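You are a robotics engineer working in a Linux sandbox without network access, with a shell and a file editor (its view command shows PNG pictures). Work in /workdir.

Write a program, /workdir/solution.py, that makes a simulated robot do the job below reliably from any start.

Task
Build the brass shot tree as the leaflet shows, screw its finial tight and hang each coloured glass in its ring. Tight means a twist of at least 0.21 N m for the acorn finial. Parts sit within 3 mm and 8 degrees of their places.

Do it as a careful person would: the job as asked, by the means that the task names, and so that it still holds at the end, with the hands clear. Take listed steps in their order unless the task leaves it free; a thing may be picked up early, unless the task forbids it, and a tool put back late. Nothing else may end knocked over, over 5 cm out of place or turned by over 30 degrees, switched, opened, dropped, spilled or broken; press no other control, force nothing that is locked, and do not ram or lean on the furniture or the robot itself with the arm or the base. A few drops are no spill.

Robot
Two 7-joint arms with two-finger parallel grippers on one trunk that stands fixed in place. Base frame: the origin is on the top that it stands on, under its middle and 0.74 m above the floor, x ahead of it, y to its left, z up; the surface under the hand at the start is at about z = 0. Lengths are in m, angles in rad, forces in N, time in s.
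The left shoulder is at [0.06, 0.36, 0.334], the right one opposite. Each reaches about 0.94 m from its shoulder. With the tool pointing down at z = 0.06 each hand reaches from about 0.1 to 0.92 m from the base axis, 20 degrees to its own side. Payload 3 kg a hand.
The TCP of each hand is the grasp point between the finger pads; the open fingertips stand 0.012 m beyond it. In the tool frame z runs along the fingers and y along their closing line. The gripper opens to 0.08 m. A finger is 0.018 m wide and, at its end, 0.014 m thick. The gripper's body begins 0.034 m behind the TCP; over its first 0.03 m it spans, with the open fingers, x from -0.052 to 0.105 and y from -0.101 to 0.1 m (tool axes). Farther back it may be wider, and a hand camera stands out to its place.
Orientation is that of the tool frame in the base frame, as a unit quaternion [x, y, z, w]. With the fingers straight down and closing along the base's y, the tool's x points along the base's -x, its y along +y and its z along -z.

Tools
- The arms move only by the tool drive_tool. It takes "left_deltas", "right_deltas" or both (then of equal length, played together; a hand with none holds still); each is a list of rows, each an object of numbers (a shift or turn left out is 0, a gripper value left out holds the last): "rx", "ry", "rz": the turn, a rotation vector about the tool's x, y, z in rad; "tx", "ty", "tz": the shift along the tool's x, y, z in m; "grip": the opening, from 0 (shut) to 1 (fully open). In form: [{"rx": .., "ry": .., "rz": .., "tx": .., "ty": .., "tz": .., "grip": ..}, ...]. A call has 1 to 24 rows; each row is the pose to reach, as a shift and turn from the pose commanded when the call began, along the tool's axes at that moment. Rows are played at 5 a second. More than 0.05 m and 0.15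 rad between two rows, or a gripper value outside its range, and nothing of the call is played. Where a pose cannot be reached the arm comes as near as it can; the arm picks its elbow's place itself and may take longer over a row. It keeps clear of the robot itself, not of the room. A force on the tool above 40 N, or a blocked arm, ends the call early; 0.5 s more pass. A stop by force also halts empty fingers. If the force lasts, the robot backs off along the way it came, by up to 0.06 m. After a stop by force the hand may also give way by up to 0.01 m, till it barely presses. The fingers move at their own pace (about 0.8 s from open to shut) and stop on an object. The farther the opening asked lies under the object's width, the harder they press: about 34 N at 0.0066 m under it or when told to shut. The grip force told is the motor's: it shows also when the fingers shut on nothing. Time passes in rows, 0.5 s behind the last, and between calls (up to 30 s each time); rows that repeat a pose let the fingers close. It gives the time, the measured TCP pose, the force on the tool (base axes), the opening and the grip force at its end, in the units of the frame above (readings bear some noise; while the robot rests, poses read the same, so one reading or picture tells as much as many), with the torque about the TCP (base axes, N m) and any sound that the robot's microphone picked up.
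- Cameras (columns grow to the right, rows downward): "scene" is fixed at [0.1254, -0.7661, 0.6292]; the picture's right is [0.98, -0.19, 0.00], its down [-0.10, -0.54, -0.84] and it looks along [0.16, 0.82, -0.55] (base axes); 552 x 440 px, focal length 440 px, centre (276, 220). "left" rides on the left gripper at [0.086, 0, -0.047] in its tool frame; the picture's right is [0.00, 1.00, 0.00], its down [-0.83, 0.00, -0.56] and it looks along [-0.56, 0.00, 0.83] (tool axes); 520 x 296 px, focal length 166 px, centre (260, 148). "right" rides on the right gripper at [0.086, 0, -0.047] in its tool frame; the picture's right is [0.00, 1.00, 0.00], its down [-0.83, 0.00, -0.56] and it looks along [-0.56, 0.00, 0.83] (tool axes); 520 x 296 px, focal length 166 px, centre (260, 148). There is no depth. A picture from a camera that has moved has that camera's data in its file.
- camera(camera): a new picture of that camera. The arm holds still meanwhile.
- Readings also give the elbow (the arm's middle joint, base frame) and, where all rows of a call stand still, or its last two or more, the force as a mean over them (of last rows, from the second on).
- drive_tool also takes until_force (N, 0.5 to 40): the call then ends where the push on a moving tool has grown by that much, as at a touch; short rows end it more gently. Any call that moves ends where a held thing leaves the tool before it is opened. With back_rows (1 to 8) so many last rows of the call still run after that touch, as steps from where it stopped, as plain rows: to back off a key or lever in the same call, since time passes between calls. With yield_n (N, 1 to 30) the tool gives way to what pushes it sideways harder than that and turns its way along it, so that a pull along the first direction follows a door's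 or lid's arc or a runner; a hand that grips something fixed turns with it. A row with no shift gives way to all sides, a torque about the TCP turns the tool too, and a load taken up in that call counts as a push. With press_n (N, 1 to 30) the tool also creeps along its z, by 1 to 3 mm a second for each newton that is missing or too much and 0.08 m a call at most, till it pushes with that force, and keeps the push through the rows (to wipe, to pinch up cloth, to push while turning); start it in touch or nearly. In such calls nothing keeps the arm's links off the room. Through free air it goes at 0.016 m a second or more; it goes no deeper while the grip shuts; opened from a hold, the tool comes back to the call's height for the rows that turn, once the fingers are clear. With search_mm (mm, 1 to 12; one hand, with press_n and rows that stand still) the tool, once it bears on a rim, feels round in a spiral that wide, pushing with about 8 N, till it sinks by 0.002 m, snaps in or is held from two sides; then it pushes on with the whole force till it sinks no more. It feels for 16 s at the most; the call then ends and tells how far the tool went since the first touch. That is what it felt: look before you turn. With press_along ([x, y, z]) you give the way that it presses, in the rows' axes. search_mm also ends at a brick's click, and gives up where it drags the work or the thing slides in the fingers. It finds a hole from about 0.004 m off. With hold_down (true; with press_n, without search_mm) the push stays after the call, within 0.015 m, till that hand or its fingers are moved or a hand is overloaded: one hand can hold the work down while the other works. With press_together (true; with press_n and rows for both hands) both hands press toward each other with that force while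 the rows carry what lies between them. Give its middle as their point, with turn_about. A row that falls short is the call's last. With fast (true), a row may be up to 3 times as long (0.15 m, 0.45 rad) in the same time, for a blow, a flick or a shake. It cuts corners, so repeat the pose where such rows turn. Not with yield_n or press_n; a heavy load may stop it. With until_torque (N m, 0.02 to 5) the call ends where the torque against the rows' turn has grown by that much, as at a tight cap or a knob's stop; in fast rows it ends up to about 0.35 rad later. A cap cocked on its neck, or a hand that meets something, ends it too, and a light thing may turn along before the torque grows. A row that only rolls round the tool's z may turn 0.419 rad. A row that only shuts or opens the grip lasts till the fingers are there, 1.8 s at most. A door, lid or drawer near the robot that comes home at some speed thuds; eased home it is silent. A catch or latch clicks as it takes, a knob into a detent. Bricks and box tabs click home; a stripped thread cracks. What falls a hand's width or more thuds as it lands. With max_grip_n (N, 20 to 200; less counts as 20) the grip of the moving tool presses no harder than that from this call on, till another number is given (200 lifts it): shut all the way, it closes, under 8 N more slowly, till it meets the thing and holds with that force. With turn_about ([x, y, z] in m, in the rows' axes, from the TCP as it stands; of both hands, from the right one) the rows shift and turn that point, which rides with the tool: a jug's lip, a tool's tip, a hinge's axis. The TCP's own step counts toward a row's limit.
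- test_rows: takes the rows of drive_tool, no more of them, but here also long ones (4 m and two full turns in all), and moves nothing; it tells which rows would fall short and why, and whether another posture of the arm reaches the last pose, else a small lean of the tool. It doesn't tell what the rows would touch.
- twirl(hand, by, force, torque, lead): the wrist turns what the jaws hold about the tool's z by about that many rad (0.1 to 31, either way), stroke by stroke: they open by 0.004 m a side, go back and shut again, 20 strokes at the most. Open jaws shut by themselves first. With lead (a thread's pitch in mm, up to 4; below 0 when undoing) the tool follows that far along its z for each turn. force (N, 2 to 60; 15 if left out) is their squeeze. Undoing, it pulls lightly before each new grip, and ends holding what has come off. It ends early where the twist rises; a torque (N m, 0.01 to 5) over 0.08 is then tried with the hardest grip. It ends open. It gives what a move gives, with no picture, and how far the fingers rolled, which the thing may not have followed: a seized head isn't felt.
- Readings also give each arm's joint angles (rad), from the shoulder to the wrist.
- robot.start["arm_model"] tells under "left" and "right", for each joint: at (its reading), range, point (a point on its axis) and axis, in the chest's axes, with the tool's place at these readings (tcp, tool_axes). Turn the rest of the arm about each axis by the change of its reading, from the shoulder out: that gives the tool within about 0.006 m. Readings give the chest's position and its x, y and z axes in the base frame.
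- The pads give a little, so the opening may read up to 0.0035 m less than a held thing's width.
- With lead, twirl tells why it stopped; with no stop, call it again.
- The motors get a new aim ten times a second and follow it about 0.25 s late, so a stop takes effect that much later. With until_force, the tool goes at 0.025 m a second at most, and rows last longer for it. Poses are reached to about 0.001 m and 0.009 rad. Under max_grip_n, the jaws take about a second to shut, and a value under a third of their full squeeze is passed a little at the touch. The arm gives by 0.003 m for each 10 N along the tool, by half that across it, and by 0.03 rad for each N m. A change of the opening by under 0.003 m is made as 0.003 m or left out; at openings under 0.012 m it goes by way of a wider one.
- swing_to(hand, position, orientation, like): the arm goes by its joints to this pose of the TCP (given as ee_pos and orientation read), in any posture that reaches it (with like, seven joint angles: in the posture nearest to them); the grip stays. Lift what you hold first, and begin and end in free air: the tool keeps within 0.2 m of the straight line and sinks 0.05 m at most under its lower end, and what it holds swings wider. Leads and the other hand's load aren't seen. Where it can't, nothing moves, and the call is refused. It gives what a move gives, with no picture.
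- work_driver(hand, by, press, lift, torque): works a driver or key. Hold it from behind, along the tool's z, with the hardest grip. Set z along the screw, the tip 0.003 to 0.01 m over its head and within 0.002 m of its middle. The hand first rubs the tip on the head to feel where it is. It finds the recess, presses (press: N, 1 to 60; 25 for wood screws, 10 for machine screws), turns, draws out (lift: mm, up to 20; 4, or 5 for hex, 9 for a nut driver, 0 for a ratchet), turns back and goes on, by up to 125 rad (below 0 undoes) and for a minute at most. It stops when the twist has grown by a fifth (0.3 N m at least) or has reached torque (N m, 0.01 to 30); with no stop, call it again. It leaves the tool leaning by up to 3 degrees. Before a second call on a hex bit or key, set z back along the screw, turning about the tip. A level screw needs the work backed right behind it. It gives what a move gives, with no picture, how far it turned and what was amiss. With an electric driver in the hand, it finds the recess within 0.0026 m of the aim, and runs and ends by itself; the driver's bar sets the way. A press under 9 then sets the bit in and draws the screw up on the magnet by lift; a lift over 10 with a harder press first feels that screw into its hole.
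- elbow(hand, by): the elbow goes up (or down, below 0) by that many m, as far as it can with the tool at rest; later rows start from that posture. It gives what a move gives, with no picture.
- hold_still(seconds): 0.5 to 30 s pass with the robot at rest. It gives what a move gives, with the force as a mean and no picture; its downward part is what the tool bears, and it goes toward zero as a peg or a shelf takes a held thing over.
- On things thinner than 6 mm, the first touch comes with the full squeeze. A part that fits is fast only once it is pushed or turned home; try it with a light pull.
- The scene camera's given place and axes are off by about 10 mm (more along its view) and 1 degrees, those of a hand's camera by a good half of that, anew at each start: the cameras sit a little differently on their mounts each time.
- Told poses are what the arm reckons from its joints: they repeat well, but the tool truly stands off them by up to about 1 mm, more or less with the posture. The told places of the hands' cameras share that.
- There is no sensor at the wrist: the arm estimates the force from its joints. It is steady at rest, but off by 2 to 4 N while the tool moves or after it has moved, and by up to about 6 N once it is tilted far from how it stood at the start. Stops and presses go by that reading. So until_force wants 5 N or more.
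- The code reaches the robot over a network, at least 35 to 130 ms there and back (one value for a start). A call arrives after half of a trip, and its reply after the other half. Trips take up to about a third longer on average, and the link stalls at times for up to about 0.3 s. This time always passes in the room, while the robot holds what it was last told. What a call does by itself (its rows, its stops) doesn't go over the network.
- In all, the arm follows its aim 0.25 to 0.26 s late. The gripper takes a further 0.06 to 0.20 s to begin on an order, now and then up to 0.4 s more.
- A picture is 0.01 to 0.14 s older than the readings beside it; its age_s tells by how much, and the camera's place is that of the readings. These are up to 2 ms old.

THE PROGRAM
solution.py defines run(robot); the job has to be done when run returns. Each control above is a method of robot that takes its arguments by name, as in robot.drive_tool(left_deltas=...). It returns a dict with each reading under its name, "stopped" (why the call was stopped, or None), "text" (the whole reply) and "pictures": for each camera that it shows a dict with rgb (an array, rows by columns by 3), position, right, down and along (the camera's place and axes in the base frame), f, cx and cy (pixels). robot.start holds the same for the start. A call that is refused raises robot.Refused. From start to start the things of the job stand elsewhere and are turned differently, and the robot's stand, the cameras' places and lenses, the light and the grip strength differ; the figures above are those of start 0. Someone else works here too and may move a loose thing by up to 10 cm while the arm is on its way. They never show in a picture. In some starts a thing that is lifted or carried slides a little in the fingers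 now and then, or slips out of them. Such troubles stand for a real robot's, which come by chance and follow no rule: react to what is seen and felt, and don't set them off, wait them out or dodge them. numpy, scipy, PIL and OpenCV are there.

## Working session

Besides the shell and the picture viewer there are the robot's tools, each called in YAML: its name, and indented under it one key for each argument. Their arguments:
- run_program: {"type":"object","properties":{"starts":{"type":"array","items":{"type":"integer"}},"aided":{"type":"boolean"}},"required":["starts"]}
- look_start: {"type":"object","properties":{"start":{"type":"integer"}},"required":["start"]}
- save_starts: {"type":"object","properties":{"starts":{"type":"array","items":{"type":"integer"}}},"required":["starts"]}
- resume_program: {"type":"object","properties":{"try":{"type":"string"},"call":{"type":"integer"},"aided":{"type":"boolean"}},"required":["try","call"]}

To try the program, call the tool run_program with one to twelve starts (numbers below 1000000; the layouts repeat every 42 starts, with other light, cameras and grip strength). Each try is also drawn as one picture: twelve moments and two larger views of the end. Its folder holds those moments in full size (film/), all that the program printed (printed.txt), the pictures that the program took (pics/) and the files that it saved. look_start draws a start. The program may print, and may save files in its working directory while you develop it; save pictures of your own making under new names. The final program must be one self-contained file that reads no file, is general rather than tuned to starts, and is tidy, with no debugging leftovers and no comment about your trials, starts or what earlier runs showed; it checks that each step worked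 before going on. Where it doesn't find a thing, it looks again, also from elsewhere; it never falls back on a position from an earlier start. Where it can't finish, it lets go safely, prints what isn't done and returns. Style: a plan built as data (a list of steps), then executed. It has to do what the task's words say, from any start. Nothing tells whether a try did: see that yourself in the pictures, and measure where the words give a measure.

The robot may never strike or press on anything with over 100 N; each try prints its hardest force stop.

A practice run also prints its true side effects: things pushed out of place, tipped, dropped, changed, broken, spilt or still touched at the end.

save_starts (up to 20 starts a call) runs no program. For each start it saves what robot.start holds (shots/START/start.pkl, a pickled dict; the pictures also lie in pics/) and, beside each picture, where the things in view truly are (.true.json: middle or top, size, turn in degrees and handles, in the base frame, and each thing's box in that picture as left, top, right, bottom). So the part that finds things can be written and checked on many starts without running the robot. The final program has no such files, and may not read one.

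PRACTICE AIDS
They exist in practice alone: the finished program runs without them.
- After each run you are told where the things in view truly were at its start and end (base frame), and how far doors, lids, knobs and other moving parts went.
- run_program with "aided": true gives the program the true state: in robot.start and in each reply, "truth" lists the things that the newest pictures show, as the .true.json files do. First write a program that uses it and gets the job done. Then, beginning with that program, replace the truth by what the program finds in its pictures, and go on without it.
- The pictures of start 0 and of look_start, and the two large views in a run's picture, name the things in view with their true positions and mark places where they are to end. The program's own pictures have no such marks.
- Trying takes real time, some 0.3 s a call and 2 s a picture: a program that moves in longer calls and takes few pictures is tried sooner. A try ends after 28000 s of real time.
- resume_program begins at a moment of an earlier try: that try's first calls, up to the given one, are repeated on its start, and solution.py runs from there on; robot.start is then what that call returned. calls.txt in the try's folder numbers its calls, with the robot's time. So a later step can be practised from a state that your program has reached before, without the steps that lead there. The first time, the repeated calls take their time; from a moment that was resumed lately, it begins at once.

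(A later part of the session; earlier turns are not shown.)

```bash
cd /workdir/dev; cat src/i_eyes.py src/h_bench.py
```

```text
# ------------------------------------------------------------------- the eyes

OUTLOOKS = {  # x, y, and the hand's yaw and tilt in degrees
    'right': [(0.42, -0.44, 0, -25), (0.52, -0.17, 30, -34), (0.38, 0.08, 70, -20), (0.22, -0.1, 130, -15)],
    'left': [(0.42, 0.46, 0, -25), (0.52, 0.2, -30, -34), (0.33, -0.2, -70, -20), (0.22, 0.14, -130, -15)]}
PARTS = (*COLOURS, *COLOURS, 'sleeve', 'sleeve', *REACH, 'finial')
LENS = np.array([0.086, 0., -0.047])
IN_HAND = np.array([0.001, 0.0002, 0.001, 0.005, 0.02, 0.025])
ON_TREE = np.array([0.0015, 0.0015, 0.0015, 0.012, 0.012, 0.05])
LEANING = np.array([0.005, 0.005, 0.005, 0.05, 0.1, 0.1])
AT_STUD = np.array([0.003, 0.003, 0.0007, 0.002, 0.002, 0.])


class Eyes:
    """Keeps what the bench knows in step with what the hands' cameras show."""

    def __init__(self, bench):
        self.bench = bench
        self.dice = np.random.default_rng(0)

    def look(self, hand):
        bench, picture = self.bench, hand.call('camera', camera=hand.name)['pictures'][hand.name]
        return View(hand, picture, np.concatenate([bench.trunk, bench.leaflets, bench.other(hand).balls()]))

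    def look_from(self, ways, hands):
        """A picture from the best of some outlooks, in a list that is empty if none can be reached."""
        bench = self.bench
        way = bench.enter(lambda: bench.best(ways, bench.besides(), [hand for hand in hands if not hand.thing]))
        if not way:
            return []
        if way.hand.gap < 0.07:
            way.hand.jaws(0.08)
        if way.goal.p[2] < SAFE_Z - 0.02:
            way.hand.move(way.goal)
        return [self.look(way.hand)]

    def tour(self, stray=0.):
        """Pictures of the whole table; with stray, from somewhere else than usual."""
        views = []
        for hand in self.bench.hands[::-1]:
            for x, y, yaw, tilt in OUTLOOKS[hand.name]:
                dx, dy, spin = stray * self.dice.uniform(-1, 1, 3) * [0.05, 0.1, 30]
                pose = Pose(np.array([min(x + dx, 0.52), y + dy, SAFE_Z - 0.01]), tool_axes(rad(yaw + spin), rad(tilt)))
                views += self.look_from([Way(pose)], [hand])
        return views

    def look_round(self, point, count=3):
        """Pictures down onto a point from several sides."""
        views, first = [], self.dice.uniform(0, 2 * np.pi)
        for side in first + np.arange(count) * 2 * np.pi / count:
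            ways = [Way(Pose(at_height(point + off * heading(side) - R @ LENS, SAFE_Z - 0.01), R), 100 * (0.13 - off))
                    for R in (tool_axes(yaw, rad(-20)) for yaw in YAWS[::2]) for off in (0.13, 0.06)]
            views += self.look_from(ways, [view.hand for view in views[-1:]]) or self.look_from(ways, self.bench.hands)
        return views

    def look_at_post(self):
        """Close pictures of the post's top: from straight above, for its hexagon, and as a held part meets it."""
        views, foot = [], self.bench.stand.pose.p
        for hand, side in product(self.bench.hands, (-80, 0, 80)):
            ways = []
            for stray in range(-40, 41, 20):
                R = tool_axes(bearing(foot - hand.chain.shoulder) + rad(side + stray), rad(-8 if side else 0))
                p = at_height(foot, 0.283) - R @ LENS if side else at_height(foot, 0.245)
                ways.append(Way(Pose(p, R), abs(stray) / 20))
            views += self.look_from(ways, [hand])
        return views

    def survey(self, stray):
        """Finds the stand, sets the cameras right on it, and finds the parts and what stands about."""
        bench = self.bench
        bench.things = []
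        views = self.tour(stray)
        for hand in bench.hands:
            hand.table_colour = table_colour([view for view in views if view.hand is hand])
        stand = bench.stand = next(iter(find_stands(views)), None)
        if not stand:
            raise Trouble('the stand was not seen')
        calibrate(stand, views, (10, 8, 6, 3, 2), below=0.02)
        calibrate(stand, views, (4, 3, 2, 1.5))
        stand.placed, bench.things, bench.leaflets = True, [stand], find_leaflets(views)
        if len(bench.leaflets):
            bench.wall = np.median(bench.leaflets[bench.leaflets[:, 2] < 0, 0]) + 0.19
        for view in views:
            view.bodies = np.concatenate([view.bodies, bench.leaflets])
        close = self.look_at_post()
        views += close
        calibrate(stand, views, (6, 4, 3, 2), below=0.06)
        stand.pose = standing(stand.pose.p, hexagon_yaw(stand, close))
        calibrate(stand, views, (5, 4, 3, 2, 2, 1.5, 1.5))
        if support(stand, close, [])[0] < 0.55:
            raise Trouble('the stand was not seen clearly')
        for kind in dict.fromkeys(PARTS):
            found = candidates(kind, views, bench.besides(), FIELD, REST_TILTS['finial'][1] * (kind == 'finial'))
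            found = [thing for score, thing in found if score > 0.45]
            for _ in range(PARTS.count(kind)):
                taken = [thing.middle for thing in bench.besides()]
                found = [thing for thing in found if apart(taken, thing.middle).min() > 0.018]
                bench.things.append(found[0] if found else Thing(kind, standing(stand.pose.p), lost=True))
        for thing in bench.things:
            if thing.lost and not self.pick_out(thing, views, FIELD, 0.5):
                self.search(thing)
        bench.clutter, bench.spots = find_clutter(views, bench.things, np.concatenate([bench.trunk, bench.leaflets]))

    def fit_on_tree(self, arm, views):
        """An arm where the pictures show it; it may have turned on the post, or be seen from very near."""
        others = self.bench.besides(arm)
        fits = [fit(best_of(arm, views, rad(np.arange(-12, 12.1, 0.5)), 0., 1.), views, others, ON_TREE),
                fit(arm, views, others, ON_TREE, reaches=(16, 12, 10, 7, 5, 3, 2, 1.5))]
        return max(fits, key=lambda guess: support(guess, views, others)[0])

    def confirm(self, thing, views, spread=ON_TABLE, least=0.4):
        """Whether a thing is about where it is thought to be; if so, its pose is set right."""
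        others, threaded = self.bench.besides(thing), thing.placed and thing.kind in REACH
        if threaded:
            guess = self.fit_on_tree(thing, views)
        else:
            guess = fit(thing, views, others, spread, reaches=(5, 3, 2, 1.5, 1.5))
        if (likeness(guess, views, others) or 0.) < least:
            return False
        thing.pose, thing.lost = standing(guess.pose.p, guess.yaw, thing.pose.p[2]) if threaded else guess.pose, False
        return True

    def check_neighbours(self, view, point):
        """Marks as lost the loose things near a point whose places show no trace of them."""
        for thing in self.bench.besides(view.hand.thing):
            if thing.loose and 0.01 < apart(thing.middle, point) < 0.2:
                others = self.bench.besides(thing)
                if in_sight(thing, view, others) > 0.8:
                    thing.lost = (likeness(fit(thing, [view], others), [view], others) or 1.) < 0.2

    def pick_out(self, thing, views, corners, least):
        """Looks for a lost thing, standing or fallen, in a stretch of table."""
        corners = np.clip(corners, *FIELD)
        others = self.bench.besides(thing)
        found = [entry for tilt in REST_TILTS[thing.shape]
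                 for entry in candidates(thing.kind, views, others, corners, tilt)[:3]]
        if thing.kind in REACH:    # one of its rings may lie on something
            leaning = [fit(guess, views, others, LEANING, reaches=(8, 6, 4, 3, 2, 1.5, 1.5)) for _, guess in found]
            found += [((likeness(guess, views, others) or 0.) - 0.08, guess) for guess in leaning]
        clutter = self.bench.clutter
        found = [(score - 0.15 * (apart(clutter, guess.middle) < 0.008).any(), guess) for score, guess in found]
        score, best = max(found, key=lambda entry: entry[0], default=(0., None))
        if score > least:
            thing.pose, thing.lost = best.pose, False
        return not thing.lost

    def search(self, thing):
        """Looks for a lost thing round where it was, then all over the table."""
        stand = self.bench.stand
        if thing is stand:
            return self.find_tree()
        views = self.look_round(thing.middle)
        if thing.placed and support(stand, views, self.bench.besides(stand))[0] < 0.25:
            self.find_tree()
            views = self.look_round(thing.middle)
        if thing.placed and self.confirm(thing, views, ON_TREE):
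            return
        thing.placed = False
        if self.pick_out(thing, views, [thing.middle[:2] - 0.2, thing.middle[:2] + 0.2], 0.55):
            return
        for least in (0.52, 0.46):
            views += self.tour(1.)
            if self.pick_out(thing, views, FIELD, least):
                return
        raise Trouble(f'the {thing.kind} was not found')

    def find_tree(self):
        """Finds the stand anew, with all that is on it."""
        bench, stand = self.bench, self.bench.stand
        parts = [thing for thing in bench.things if thing.placed and thing is not stand]
        views = self.look_round(stand.pose.p, 4)
        guesses = [stand] + find_stands(views, [stand.pose.p[:2] - 0.2, stand.pose.p[:2] + 0.2])
        guesses = [fit(guess, views, [], reaches=(6, 4, 3, 2, 1.5)) for guess in guesses]
        found = max(guesses, key=lambda guess: support(guess, views, [])[0])
        if support(found, views, [])[0] < 0.35:
            raise Trouble('the stand was not found')
        shift = Pose(found.pose.p - stand.pose.p)
        for arm in [thing for thing in parts if thing.kind == 'long arm']:
            guess = best_of(replace(arm, pose=shift @ arm.pose), views, rad(np.arange(-90, 90, 1.)), 0., 1.)
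            shift = guess.pose @ arm.pose.inverse()
        for thing in [stand] + parts:
            thing.pose = shift @ thing.pose
        stand.lost = False
        if not parts:
            corner = hexagon_yaw(stand, self.look_at_post())
            stand.pose = standing(stand.pose.p, stand.yaw + wrap(corner - stand.yaw, rad(60)))

    def check_grip(self, view):
        """Measures how the held thing sits in the fingers; tells whether the picture showed that."""
        hand, thing, tool = view.hand, view.hand.thing, view.tool
        others = self.bench.besides(thing)
        starts = [replace(thing, pose=tool @ hand.first_grip)]
        starts += [best_slide(thing, view, rad(np.arange(-most, most + 1, step))) for most, step in ((8, 4), (90, 6))]
        fits = [fit(start, [view], others, IN_HAND, tool, (4, 3, 2, 1.5, 1.5), 0.0005) for start in starts]
        scores = [support(guess, [view], others)[0] - doubt for guess, doubt in zip(fits, (0., 0.07, 0.15))]
        best = np.argmax(scores)
        if scores[best] < 0.3:
            return False
        thing.pose = fits[best].pose
        if best and thing.kind not in REACH:      # one picture tells little of how far off a small thing is
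            ray = unit(tool.p - view.camera.p)
            thing.pose = thing.pose.shifted(0.6 * ray * (ray @ (tool.p - (thing.pose @ hand.first_grip.inverse()).p)))
        hand.grip = tool.inverse() @ thing.pose
        return True

    def sight(self, step, view):
        """A step's place as one picture shows it, so that the errors of arm and camera drop out."""
        bench = self.bench
        base = next(thing for thing in bench.things if thing.kind == step.on)
        others = bench.besides(base)
        if support(base, [view], others)[1] < 25:
            return step.place([base])
        if base is bench.stand:
            guess = fit(base, [view], others, AT_STUD, Pose(at_height(base.pose.p, STUD_TOP)), (4, 3, 2, 1.5, 1.5))
        else:
            guess = self.fit_on_tree(base, [view])
        if support(guess, [view], others)[0] < 0.35:
            bench.stand.lost = True
            raise Trouble(f'the {base.kind} is not where it was')
        if base is bench.stand:
            return standing(guess.pose.carry(HEX_TOP * UP), base.yaw + rad(step.degrees), step.z)
        if in_sight(guess, view, others) > 0.5:
            base.pose = standing(guess.pose.p, guess.yaw, base.pose.p[2])
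        return step.place([guess])


# ------------------------------------------------------------------ the bench

class Bench:
    """The hands, what is known of the things about them, and the ways that follow from it."""

    def __init__(self, robot):
        readings = dict(robot.start)
        self.hands = [Hand(robot, name, readings) for name in HANDS]
        shoulders = [hand.chain.shoulder for hand in self.hands]
        self.trunk = trunk_balls(shoulders)
        self.things, self.stand = [], None
        self.leaflets, self.clutter, self.wall = np.zeros((0, 4)), np.zeros((0, 4)), 0.8
        self.spots = np.zeros((0, 3))          # open table
        self.give = 0.                         # how much nearer to things than usual the hands may come
        self.berths = {}
        for hand, side in zip(self.hands, (1, -1)):
            pose = Pose(hand.chain.shoulder + [0.2, 0.38 * side, 0.06], tool_axes(side * rad(40)))
            self.berths[hand] = reachable_ways([Way(pose)], hand, Space(self.trunk, self.wall))[0]
        feet = padded(np.concatenate([segment(at_height(p, 0.), at_height(p, 0.14), 0.02) for p in shoulders]), 0.097)
        for hand, berth in self.berths.items():
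            parked = hand.chain.bulk(berth.posture) + [0., 0., 0., 0.006]
            self.other(hand).bounds = np.concatenate([self.other(hand).bounds, feet, parked])

    def other(self, hand):
        return self.hands[hand is self.hands[0]]

    def besides(self, *things):
        """The other things whose places are known."""
        return [thing for thing in self.things if not thing.lost and thing not in things]

    @property
    def tree(self):
        """The stand and what is on it."""
        return [self.stand] + [thing for thing in self.besides(self.stand) if thing.placed]

    def space(self, things, give=0.):
        balls = np.concatenate([self.trunk, self.leaflets, self.clutter, *(thing.balls() for thing in things)])
        return Space(balls - [0., 0., 0., max(give, self.give)], self.wall)

    def swing(self, way):
        hand = way.hand
        hand.rise()
        space = self.space(self.besides(hand.thing))
        space.balls = np.concatenate([space.balls, hand.bounds[:1], self.other(hand).balls()])
        hand.travel(way.corners()[-1], way.posture, space)

    def park(self, hand):
        if np.linalg.norm(hand.pose.p - self.berths[hand].corners()[-1].p) > 0.02:
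            self.swing(self.berths[hand])

    def enter(self, plan):
        """Brings a hand, with the other one aside, to the entry of the way that plan() gives; tells that way.

        Where the robot can't follow a way, it plans again."""
        for way in islice(iter(plan, None), 10):
            with suppress(FellShort):
                self.park(self.other(way.hand))
                self.swing(way)
                if way.goal.p[2] < SAFE_Z - 0.02:
                    way.hand.rehearse(way)
                return way
            way.hand.refused.append(way)
        return None

    def best(self, ways, things, hands=None):
        return next(best_ways(ways, self.hands if hands is None else hands, self.space(things)), None)

    def workable(self, thing, things, put, rough=False):
        """Yields ways to take a thing, among others, for whose grip put() has a way on; with the cost of both."""
        onward = {}
        for way in best_ways(grasps(thing, rough), self.hands, self.space(things)):
            key = (way.hand, way.note)
            if key not in onward:
                onward[key] = put(way.hand, grip_on(thing, way.goal))
            if onward[key]:
                yield way, way.cost + onward[key].cost
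            if len(onward) > (8 if any(way and way.cost < 30 for way in onward.values()) else 40):
                return

    def choose(self, thing, put, rough):
        best, least = None, np.inf
        for way, cost in self.workable(thing, self.besides(thing), put, rough):
            if cost < least:
                best, least = way, cost
            if way.cost + 2 > least:
                break
        return best

    def blockers(self, thing, put, rough):
        """The fewest loose things that have to go before a thing can be taken."""
        spaces = {other: Space(other.balls(), np.inf) for other in self.besides(thing) if other.loose}
        ways = islice(self.workable(thing, self.besides(thing, *spaces), put, rough), 60)

        def hindering(way):
            return [other for other, room in spaces.items() if not (clear_ways([way], room) and load_fits(way, room))]

        return min((hindering(way) for way, _ in ways), key=len, default=[])

    def tree_passes(self, shift, space):
        """Whether the tree can slide by a shift, over open table and no nearer to things than is safe."""
        path, skin = segment(0 * shift, shift), np.concatenate([part.balls()[:, :3] for part in self.tree])
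        room = space.load_room(path, np.tile(np.eye(3), (len(path), 1, 1)), skin)
        rim = circle(DISC_RADIUS) + self.stand.pose.p + shift
        on_table = cKDTree(np.concatenate([self.spots, skin])[:, :2]).query(rim[:, :2])[0].max() < 0.045
        return on_table and room.min() > min(room[0] - 0.002, 0.006)

    def way_to_slide(self, arm, shift):
        """A way to take the tree by an arm: by a ring's far wall or by the glass in it, with the fingers in line."""
        reach = REACH[arm.kind]
        for side in (1, -1):
            ring = arm.pose.carry(np.array([side * reach, 0., 0.]))
            glass = [part for part in self.tree if apart(part.pose.p, ring) < 0.01]
            x, z, gap = (reach, 0.02, 0.066) if glass else (reach + (RING_IN + RING_OUT) / 2, 0.006, 0.02)
            ways = [Way(arm.pose @ Pose(np.array([side * x, 0., z]), tool_axes(yaw, tilt)), 8 * tilt ** 2, gap)
                    for yaw, tilt in product(rad([90, -90] + [65, -65, 115, -115] * len(glass)), TILTS[:5])]
            others = self.besides(arm, *glass)
            for way in best_ways(ways, self.hands, self.space(others)):
                there = replace(way, goal=way.goal.shifted(shift))
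                if self.best([there], [other for other in others if not other.placed], [way.hand]):
                    return way
        return None

    def way_on(self, step, thing, things, hand, grip, give=0.):
        """The best way to bring a held thing to its place on the tree; its note is the thing's pose at the end."""
        place, skin, space = step.place(things), thing.skin, self.space(things, give)
        if step.action == 'hang':
            lifts, skin = [0.005], skin[skin[:, 2] > GLASS_STEP]
        else:
            post = next(other for other in things if other.kind == 'stand')
            space.balls = space.balls[apart(space.balls, place.p) > 0.012]
            skin = skin[np.hypot(skin[:, 0], skin[:, 1]) > 0.02]
            lifts, tool = np.arange(0.001, max(HEX_TOP - 0.008 - place.p[2], 0.0025), 0.001), place @ grip.inverse()
            p, R = tool.p + np.outer(lifts, UP), np.tile(tool.R, (len(lifts), 1, 1))
            room = Space(post.balls(), np.inf).hand_room(p, R, None)
            lifts = lifts[np.minimum.accumulate(room[::-1])[::-1] >= TIGHT][:41:20]
        poses = spun(place, (0., np.pi) if thing.kind in REACH else YAWS)
        ways = [way_down(thing, grip, pose.shifted(lift * UP), 5. * k, skin)
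                for (k, lift), pose in product(enumerate(lifts), poses)]
        return next(best_ways(with_drift(ways), [hand], space), None)

    def way_aside(self, thing, rest, hand, grip):
        """The best way to put a held thing down on open table: upright if it can be, else as it lay or hangs."""
        others = self.besides(thing)
        space, spots = self.space(others), self.spots
        low = space.balls[space.balls[:, 2] < 0.15]
        room = np.min([cKDTree(low[low[:, 3] == size, :2]).query(spots[:, :2])[0] - size
                       for size in np.unique(low[:, 3])], 0)
        from_post = apart(spots, self.stand.pose.p)
        cost = (200 * (0.1 - room).clip(0) + 300 * (0.25 - from_post).clip(0) + 15 * from_post
                + 40 * abs(spots[:, 0] - 0.38) + 99 * (apart(spots, rest.middle) < 0.03))
        for other in others:
            if other.lying:
                cost += 200 * (0.14 - apart(spots, other.middle)).clip(0)
        dangling = Pose(np.zeros(3), tool_axes(0.)) @ grip
        attitudes = [(dangling.shifted(UP * max(0.012, -dangling.carry(thing.skin)[:, 2].min())), 120.)]
        if rest.upright or (rest.lying and thing.shape != 'finial' and not askew(grip)):
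            attitudes.append((Pose(np.zeros(3)), 0.))
        if rest.lying:
            attitudes.append((Pose(resting(thing, UP, REST_TILTS[thing.shape][1]).p * UP, rest.pose.R), 40.))
        if rest.upside_down:
            attitudes.append((resting(thing, UP, np.pi), 0.))
        # on its side, it is best taken again with its top toward the middle of the table
        options = [(pose, cost[k] + extra + 6 * pose.R[1, 2] * np.sign(spots[k, 1]))
                   for k in np.argsort(cost)[:90:3] for attitude, extra in attitudes
                   for pose in spun(attitude.shifted(spots[k] * [1, 1, 0]), YAWS[::2])]
        p, R = np.array([pose.p for pose, _ in options]), np.array([pose.R for pose, _ in options])
        overhang = cKDTree(spots[:, :2]).query((thing.skin @ R.transpose(0, 2, 1) + p[:, None])[..., :2])[0].max(1)
        options = list(compress(options, (overhang < 0.045) & (space.load_room(p, R, thing.skin) > 0.012)))
        ways = [way_down(thing, grip, pose, cost, thing.skin) for pose, cost in options + [(rest.pose, 90.)]]
        ways = [way for way in ways if way.goal.p[2] > tip_depth(np.arccos(way.goal.R[2, 2].clip(-1, 1))) - 0.002]
        return next(best_ways(ways, [hand], space), None)
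```

```bash
cd /workdir/dev; cat src/j_job.py
```

```text
# -------------------------------------------------------------------- the job

@dataclass(frozen=True)
class Step:
    action: str                    # the method of Job that does it
    kind: str = ''                 # the part
    on: str = 'stand'              # what carries it, and the part's place in the frame of that
    x: float = 0.
    z: float = 0.
    degrees: float = 0.

    def __str__(self):
        return f'{self.action} the {self.kind or "parts"}'

    def place(self, things):
        base = next(thing for thing in things if thing.kind == self.on)
        point = base.pose.carry(np.array([self.x, 0., self.z]))
        return standing(point, base.yaw + rad(self.degrees), point[2])


PLAN = [
    Step('find'),
    Step('lay_out'),
    Step('thread', 'long arm', z=0.058),
    Step('true_up', 'long arm'),
    Step('thread', 'sleeve', z=0.076),
    Step('thread', 'medium arm', z=0.122, degrees=60),
    Step('true_up', 'medium arm'),
    Step('thread', 'sleeve', z=0.140),
    Step('thread', 'short arm', z=0.186, degrees=120),
    Step('true_up', 'short arm'),
    Step('set_on', 'finial', on='short arm', z=0.0255),
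    Step('tighten', 'finial', z=0.204),
    *(Step('hang', colour, on=arm, x=side * REACH[arm], z=PLATE - GLASS_STEP)
      for colour, arm in zip(COLOURS, REACH) for side in (1, -1)),
    Step('inspect'),
]
MOUNTS = [step for step in PLAN if step.action in ('thread', 'set_on', 'hang')]
TRIES = 8
HOPELESS = 500
SHIFTS = (0.044, 0.07, 0.1)                     # by which the tree may slide off a thing that has rolled under it
MEETING = np.array([0.42, 0., 0.41])            # where one hand passes a thing to the other
TWISTS = rad([0, 4, -4, 8, -8, 13, -13])        # tried in turn where a hub doesn't take the hexagon
PROBES = np.array([(0, 0), (1, 0), (-1, 0), (0, 1), (0, -1), (1.7, 0), (-1.7, 0)])    # where a part misses its mouth
SLACK = {'hub': 0.0015, 'sleeve': 0.002, 'finial': 0.0015, 'glass': 0.003}            # the unit of these
TORQUES = (0.3, 0.3, 0.3, 0.28, 0.26, 0.25)     # N m for the finial, call by call: the fingers may slip at the first
PROOF, PITCH = 0.24, 1.25                       # N m that it has to bear at the end; mm a turn


class Job:
    def __init__(self, robot):
        self.bench = Bench(robot)
        self.eyes = Eyes(self.bench)
        self.parts = {}            # the thing that each step has used
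        self.attempt = 0

    def carry_out(self, step):
        for self.attempt in range(TRIES):
            self.bench.give = GIVE * (self.attempt > 1)
            try:
                self.recover()
                return getattr(self, step.action)(step)
            except Trouble as trouble:
                print(f'{step}: {trouble}')
        raise Trouble(f'could not {step}')

    def recover(self):
        for hand in self.bench.hands:
            hand.rise()
        for hand in self.bench.hands:
            if hand.thing and hand.caught:
                self.put_aside(hand)
        for thing in self.bench.things:
            if thing.lost:
                self.eyes.search(thing)

    def let_go(self):
        """Puts down what is held and takes the hands clear."""
        for hand in self.bench.hands:
            for move in [self.put_aside] * 2 + [self.bench.park] * 2:
                try:
                    if hand.thing or move == self.bench.park:
                        move(hand)
                except Trouble as trouble:
                    print(f'letting go: {trouble}')

    # making room

    def find(self, step):
        self.eyes.survey(stray=float(self.attempt > 0))

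    def stages(self, tree):
        """Yields each step still to be done, with the tree as it will then be."""
        for step in MOUNTS:
            if step not in self.parts or not self.parts[step].placed:
                yield step, tree
                tree = tree + [Thing(step.kind, step.place(tree))]

    def spares(self):
        """The loose things, in the order in which they are used: the nearest to the post first."""
        loose = [thing for thing in self.bench.besides(*(hand.thing for hand in self.bench.hands)) if thing.loose]
        return sorted(loose, key=lambda thing: apart(thing.middle, self.bench.stand.pose.p))

    def in_the_way(self, built):
        """The loose things that the growing tree would touch or shut in."""
        spares, found = self.spares(), []
        for count, (step, tree) in enumerate(self.stages(built)):
            thing = next(thing for thing in spares if thing.kind == step.kind)
            spares.remove(thing)
            coming = [part for part in tree if not part.placed]
            near = apart(thing.middle, built[0].pose.p) < 0.25 + REACH.get(thing.kind, 0.15 * thing.lying)
            if count and coming and near:
                skin = cKDTree(np.concatenate([part.balls() for part in coming])[:, :3])
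                way = self.bench.best(grasps(thing, rough=True), tree)
                if skin.query(thing.balls()[:, :3])[0].min() < 0.016 or not way or way.cost > 22:
                    found.append(thing)
        return found

    def effort(self, built):
        """How hard the rest of the job is on a tree that stands so; HOPELESS for each part that can't be put on."""
        bench, total = self.bench, 30 * len(self.in_the_way(built))
        for step, tree in self.stages(built):
            thing = Thing(step.kind, step.place(tree))
            if bench.space([]).load_room(thing.pose.p[None], thing.pose.R[None], thing.skin)[0] < 0.008:
                total += 2 * HOPELESS
            if thing.shape in ('hub', 'glass'):
                usual = sorted({way.note: way for way in grasps(thing) if not way.out}.values(), key=cost_of)[:12]
                ways = ((grasp, bench.way_on(step, thing, tree, hand, grip_on(thing, grasp.goal)))
                        for grasp in usual for hand in bench.hands)
                total += min(islice((grasp.cost + way.cost for grasp, way in ways if way), 2), default=HOPELESS)
        return total

    def lay_out(self, step):
        """Chooses along which corners of the post's hexagon the long arm is to lie."""
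        stand = self.bench.stand
        stand.pose = min(spun(stand.pose, rad([0, 60, 120])), key=lambda pose: self.effort([replace(stand, pose=pose)]))

    def shift_off(self, thing):
        """The long arm and a shift along it that frees a thing under the tree and leaves room for the rest."""
        bench = self.bench
        arms = [part for part in bench.tree if part.kind == 'long arm']
        bearable = self.effort(bench.tree) + HOPELESS / 2
        for arm, distance, side in product(arms, SHIFTS, (1, -1)):
            shift = side * distance * heading(arm.yaw)
            moved = [replace(part, pose=part.pose.shifted(shift)) for part in bench.tree]
            way = bench.tree_passes(shift, bench.space([thing])) and bench.best(grasps(thing, rough=True), moved)
            if way and way.cost < 45 and self.effort(moved) < bearable:
                return arm, shift
        thing.lost = True          # it may have been mistaken
        raise Trouble(f'there is no way to take the {thing.kind}')

    def shift_tree(self, thing, depth):
        """Slides the tree off a thing that has rolled under it, unless something has to make room first."""
        bench, (arm, shift) = self.bench, self.shift_off(thing)
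        for other in self.spares():
            if not bench.tree_passes(shift, Space(other.balls(), np.inf)):
                return self.set_aside(other, depth)
        tree, way = bench.tree, self.reach_ring(arm, lambda: bench.way_to_slide(arm, shift))
        hand, bench.stand.lost = way.hand, True
        try:
            hand.jaws(0.)
            hand.move(hand.pose.shifted(shift), step=0.004)
        finally:
            hand.jaws(way.gap)
        for part in tree:
            part.pose = part.pose.shifted(shift)
        return self.recover()

    def reach_ring(self, arm, plan):
        """Brings open fingers down to a ring of an arm on the tree, on the way that plan() gives; tells that way."""
        way = self.bench.enter(plan)
        if not way:
            raise Trouble(f'no hand reaches a ring of the {arm.kind}')
        hand, hold = way.hand, arm.pose.inverse() @ way.goal
        hand.jaws(way.gap)
        hand.move(way.goal.shifted(0.06 * UP))
        arm.lost = not self.eyes.confirm(arm, [self.eyes.look(hand)])
        if arm.lost or hand.feel(arm.pose @ hold) > 0.004:
            raise Trouble(f'the ring of the {arm.kind} is not where it was')
        return way

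    def set_aside(self, thing, depth=0):
        rest = replace(thing)
        hand = self.take(thing, lambda hand, grip: self.bench.way_aside(thing, rest, hand, grip), depth + 1)
        self.put_aside(self.turn_over(hand) if rest.upside_down else hand)

    def turn_over(self, giver):
        """Passes a thing that is held by its underside to the other hand, whose fingers cross the giver's."""
        bench, thing, taker = self.bench, giver.thing, self.bench.other(giver)
        across = unit(taker.chain.shoulder - giver.chain.shoulder)
        level = Pose(MEETING, turn(np.cross(UP, across) * np.pi / 2))
        offers = [way_down(thing, giver.grip, level @ standing(UP, roll), 0., thing.skin) for roll in YAWS]
        if not bench.enter(lambda: bench.best(offers, bench.besides(thing), [giver])):
            raise Trouble(f'the {thing.kind} cannot be held out')
        self.eyes.check_grip(self.eyes.look(giver))
        holds = [thing.pose @ hold for hold, _, _ in holds_standing(Thing(thing.kind, standing(UP)))]
        ways = [Way(hold, gap=opening(thing, grip_on(thing, hold)), out=(0.09 * across,)) for hold in holds
                if hold.R[:, 2] @ thing.pose.R[:, 2] < -0.99 and abs(hold.R[:, 1] @ giver.pose.R[:, 1]) < 0.15]
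        way = bench.best(ways, bench.besides(thing), [taker])
        if not way:
            raise Trouble(f'the {thing.kind} cannot be taken over')
        bench.swing(way)
        taker.jaws(way.gap)
        taker.trail = [taker.pose]
        taker.move(way.goal.shifted(0.03 * across))
        if taker.feel(way.goal) > 0.004 or not taker.close_on(thing, way.gap):
            raise Trouble(f'the {taker.name} hand did not get hold of the {thing.kind}')
        taker.rest = replace(thing, pose=standing(giver.rest.middle, giver.rest.yaw))
        giver.release()
        giver.move(giver.pose.shifted(-0.06 * across), step=0.015)
        taker.rise()
        return taker

    def put_aside(self, hand):
        thing = hand.thing
        way = self.bench.enter(lambda: self.bench.way_aside(thing, hand.rest, hand, hand.grip))
        if not way:
            raise Trouble(f'there is no room to put the {thing.kind} down')
        view = self.eyes.look(hand)
        if not (hand.caught or askew(hand.grip)):
            self.eyes.check_grip(view)
        self.eyes.check_neighbours(view, way.note.p)
        goal = way.note @ hand.grip.inverse()
        if np.linalg.norm(rotvec(way.goal.R.T @ goal.R)) > rad(8):    # only the planned way is known to be clear
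            goal = way.goal
        hand.move(goal.shifted(0.025 * UP))
        hand.feel(goal, step=0.002)
        hand.release()
        thing.pose, thing.lost = way.note, True
        hand.move(goal.shifted(0.07 * UP), step=0.025)
        if not hand.caught and way.cost < 120:
            self.eyes.confirm(thing, [self.eyes.look(hand)])
        self.recover()

    # taking a part

    def take(self, thing, put, depth=0):
        """Picks a thing up so that put() has a way on; first moves it or its neighbours if need be."""
        bench = self.bench
        for _ in range(4):
            way = bench.enter(lambda: bench.choose(thing, put, rough=depth > 0))
            if way:
                self.grasp(thing, way)
                return way.hand
            blockers = bench.blockers(thing, put, rough=depth > 0)
            if depth == 0 and not 0 < len(blockers) < 3:
                blockers = [thing]
            if depth > 2 or not (blockers or bench.give):
                break
            if not blockers:
                self.shift_tree(thing, depth)
            for other in blockers:
                self.set_aside(other, depth)
        raise Trouble(f'there is no way to take the {thing.kind}')

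    def grasp(self, thing, way):
        hand, eyes = way.hand, self.eyes
        hold = thing.pose.inverse() @ way.goal

        def aim(view):
            if not eyes.confirm(thing, [view]):
                thing.lost = True
                raise Trouble(f'the {thing.kind} is not where it was')
            return thing.pose @ hold

        *corners, over, entry = way.corners()
        hand.jaws(way.gap)
        hand.trail = [entry]
        hand.move(over)
        view = eyes.look(hand)
        goal = aim(view)
        eyes.check_neighbours(view, thing.middle)
        if any(other.lost for other in self.bench.things):
            raise Trouble('a neighbour has been moved')
        for corner in corners[::-1]:
            hand.trail.append(hand.pose)
            if hand.feel(goal.shifted(corner.p - way.goal.p), step=0.005) > 0.004:
                hand.snags.append(hand.pose)
                thing.lost = True
                raise Trouble(f'the hand met something on its way to the {thing.kind}')
        hand.settle(aim(eyes.look(hand)))
        hand.rest = replace(thing)
        if not hand.close_on(thing, way.gap):
            thing.lost = True
            raise Trouble(f'the fingers did not close on the {thing.kind}')
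        if not way.out:
            hand.move(hand.pose.shifted(0.02 * UP), step=0.011)
        hand.rise()

    # putting it on the tree

    def fetch(self, step):
        """A hand with a step's part in it."""
        bench = self.bench
        for hand in bench.hands:
            if hand.thing is self.parts.get(step, hand):
                return hand
            if hand.thing:
                self.put_aside(hand)
        for thing in self.in_the_way(bench.tree):
            self.set_aside(thing)
        thing = self.parts[step] = next(thing for thing in self.spares() if thing.kind == step.kind)
        return self.take(thing, lambda hand, grip: bench.way_on(step, thing, bench.besides(thing), hand, grip))

    def bring(self, step, hand):
        """Swings a held part over its place; plans again where it has slid in the fingers."""
        bench, thing = self.bench, hand.thing
        for _ in range(3):
            planned = hand.grip
            plan = partial(bench.way_on, step, thing, bench.besides(thing), hand, planned)
            way = bench.enter(lambda: plan() or plan(GIVE))
            if not way:
                break
            view = self.eyes.look(hand)
            self.eyes.sight(step, view)
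            if not self.eyes.check_grip(view):
                break
            slide = planned.inverse() @ hand.grip
            if np.linalg.norm(slide.p) < 0.004 and np.linalg.norm(rotvec(slide.R)) < rad(5):
                return way
        self.put_aside(hand)
        raise Trouble(f'the {thing.kind} sat badly in the fingers')

    def line_up(self, step, hand, pose, twist, probe):
        """Brings a held part in line with its place as that is seen, a little above its mouth."""
        offset = hand.pose.R[:, 1] * probe[1] + np.cross(hand.pose.R[:, 1], UP) * probe[0]
        for _ in range(4):
            hand.move(pose @ hand.grip.inverse())
            view = self.eyes.look(hand)
            place = self.eyes.sight(step, view)
            self.eyes.check_grip(view)
            yaw = bearing(pose.R[:, 0])
            if step.kind in REACH:
                yaw += wrap(bearing(place.R[:, 0]) + twist - yaw, np.pi)
            pose = standing(place.p + offset, yaw, pose.p[2])
            error = pose.inverse() @ hand.thing.pose
            if apart(error.p, UP) < 0.003 and np.linalg.norm(rotvec(error.R)) < rad(4):
                break
        hand.settle(pose @ hand.grip.inverse())
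        return pose

    def insert(self, step, hand, end, mouth, enough):
        """Lowers a held part toward a pose till it is deep enough; where it catches, it tries a little off."""
        thing, pose, twists, probes = hand.thing, end.at_height(mouth + 0.012), list(TWISTS), list(PROBES)
        shallow, highest = thing.kind == 'finial', 0.
        if shallow:                # it sinks so little that a touch well off the middle has to tell the stud's height
            probes.insert(0, np.array([0, 4]))
        while twists and probes:
            pose = self.line_up(step, hand, pose, twists[0], probes[0] * SLACK[thing.shape])
            hand.feel(pose.at_height(mouth + 0.003) @ hand.grip.inverse())
            hand.feel(pose.at_height(end.p[2]) @ hand.grip.inverse(), step=0.0025)
            if thing.pose.p[2] < max(enough, end.p[2] + 0.0015) and (not shallow or hand.pose.p[2] < highest - 0.003):
                return
            highest = max(highest, hand.pose.p[2])
            (twists if step.kind in REACH and thing.pose.p[2] < HEX_TOP + 0.002 else probes).pop(0)
            hand.move(hand.pose.shifted((pose.p[2] - thing.pose.p[2]) * UP), step=0.01)
        raise Trouble(f'the {thing.kind} does not go on')

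    def mount(self, step, mouth, enough, push=0.):
        """Puts a step's part in its place, unless it is there."""
        if step in self.parts and self.parts[step].placed:
            return
        hand = self.fetch(step)
        thing, way = hand.thing, self.bring(step, hand)
        try:
            self.insert(step, hand, way.note.shifted(-push * UP), mouth, enough)
            hand.release()
        finally:
            if not hand.thing:
                place = step.place(self.bench.things)
                thing.pose = place if step.kind in REACH else Pose(place.p)
                thing.placed = thing.lost = True
        hand.move(hand.pose.shifted(0.045 * UP), step=0.015)
        if not self.eyes.confirm(thing, [self.eyes.look(hand)], ON_TREE):
            raise Trouble(f'the {thing.kind} is not seen in its place')

    def thread(self, step):
        self.mount(step, STUD_TOP, HEX_TOP - 0.006)

    def true_up(self, step):
        """Turns an arm that sits askew on the hexagon into line, by one of its rings."""
        bench, mount = self.bench, next(mount for mount in MOUNTS if mount.kind == step.kind)
        self.thread(mount)
        arm, nominal = self.parts[mount], bearing(mount.place(bench.things).R[:, 0])
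        if abs(wrap(nominal - arm.yaw, np.pi)) < rad(4 + self.attempt):
            return
        ways = [Way(arm.pose @ Pose(np.array([side * REACH[arm.kind], 0., 0.006]), tool_axes(yaw, tilt)), 8 * tilt ** 2)
                for side, yaw, tilt in product((1, -1), (0., np.pi), TILTS)]
        hand = self.reach_ring(arm, lambda: bench.best(ways, bench.besides(arm))).hand
        hold = arm.pose.inverse() @ hand.pose
        hand.jaws(2 * RING_OUT + 0.002)
        arm.pose = spun(arm.pose, [wrap(nominal - arm.yaw, np.pi)])[0]
        hand.feel(arm.pose @ hold, step=0.003)
        hand.jaws(0.07)
        hand.move(hand.pose.shifted(0.06 * UP), step=0.02)
        arm.lost = not self.eyes.confirm(arm, [self.eyes.look(hand)])
        if arm.lost or abs(wrap(nominal - arm.yaw, np.pi)) > rad(4):
            raise Trouble(f'the {arm.kind} still sits askew')

    def set_on(self, step):
        self.mount(step, STUD_TOP - 0.002, STUD_TOP - 0.001, push=0.004)

    def hang(self, step):
        height = step.place(self.bench.things).p[2]
        self.mount(step, height + GLASS_STEP, height + 0.01)

    def tighten(self, step):
        bench = self.bench
        cap = next(mount for mount in MOUNTS if mount.kind == step.kind)
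        self.set_on(cap)
        finial = self.parts[cap]
        top = at_height(bench.stand.pose.p, finial.pose.p[2] + 0.015)
        way = bench.enter(lambda: bench.best([Way(Pose(top, tool_axes(yaw)), gap=0.046) for yaw in YAWS], []))
        if not way:
            raise Trouble('no hand reaches the finial')
        hand = way.hand
        hand.jaws(way.gap)
        hand.move(way.goal.shifted(0.03 * UP))
        if not self.eyes.confirm(finial, [self.eyes.look(hand)], ON_TREE):
            finial.lost = True
            raise Trouble('the finial is not on the post')
        goal = Pose(at_height(finial.pose.p, max(top[2], step.z + 0.015)), way.goal.R)
        hand.feel(goal)
        hand.settle(goal)
        try:
            for torque in TORQUES:
                if hand.twirl(31., 15., torque, lead=PITCH):
                    break
                if hand.pose.p[2] < step.z + 0.0135:
                    hand.move(hand.pose.at_height(step.z + 0.016))
            tight = hand.twirl(3., 30., PROOF)
        finally:
            hand.jaws(way.gap)
        hand.move(hand.pose.shifted(0.025 * UP))
        finial.pose = step.place(bench.things)
        if not self.eyes.confirm(finial, [self.eyes.look(hand)], ON_TREE) or finial.pose.p[2] > step.z + 0.003:
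            raise Trouble('the finial is not down')
        if not tight:
            raise Trouble('the finial is not tight')

    def inspect(self, step):
        """Looks the tree over; a glass that isn't in its ring is hung again."""
        for mount in MOUNTS:
            getattr(self, mount.action)(mount)
        views = self.eyes.look_round(self.bench.stand.pose.p, 4)
        for thing in self.parts.values():
            thing.lost = thing.shape == 'glass' and not self.eyes.confirm(thing, views, ON_TREE)
        if any(thing.lost for thing in self.parts.values()):
            raise Trouble('a glass is not seen in its ring')


def run(robot):
    job, steps = Job(robot), list(PLAN)
    try:
        while steps:
            job.carry_out(steps[0])
            steps.pop(0)
    except Trouble as trouble:
        print(f'Stopped: {trouble}. Not done: {", ".join(map(str, steps))}.')
    finally:
        job.let_go()
    if not steps:
        print('The tree is built, its finial is tight and the six glasses hang in their rings.')
```

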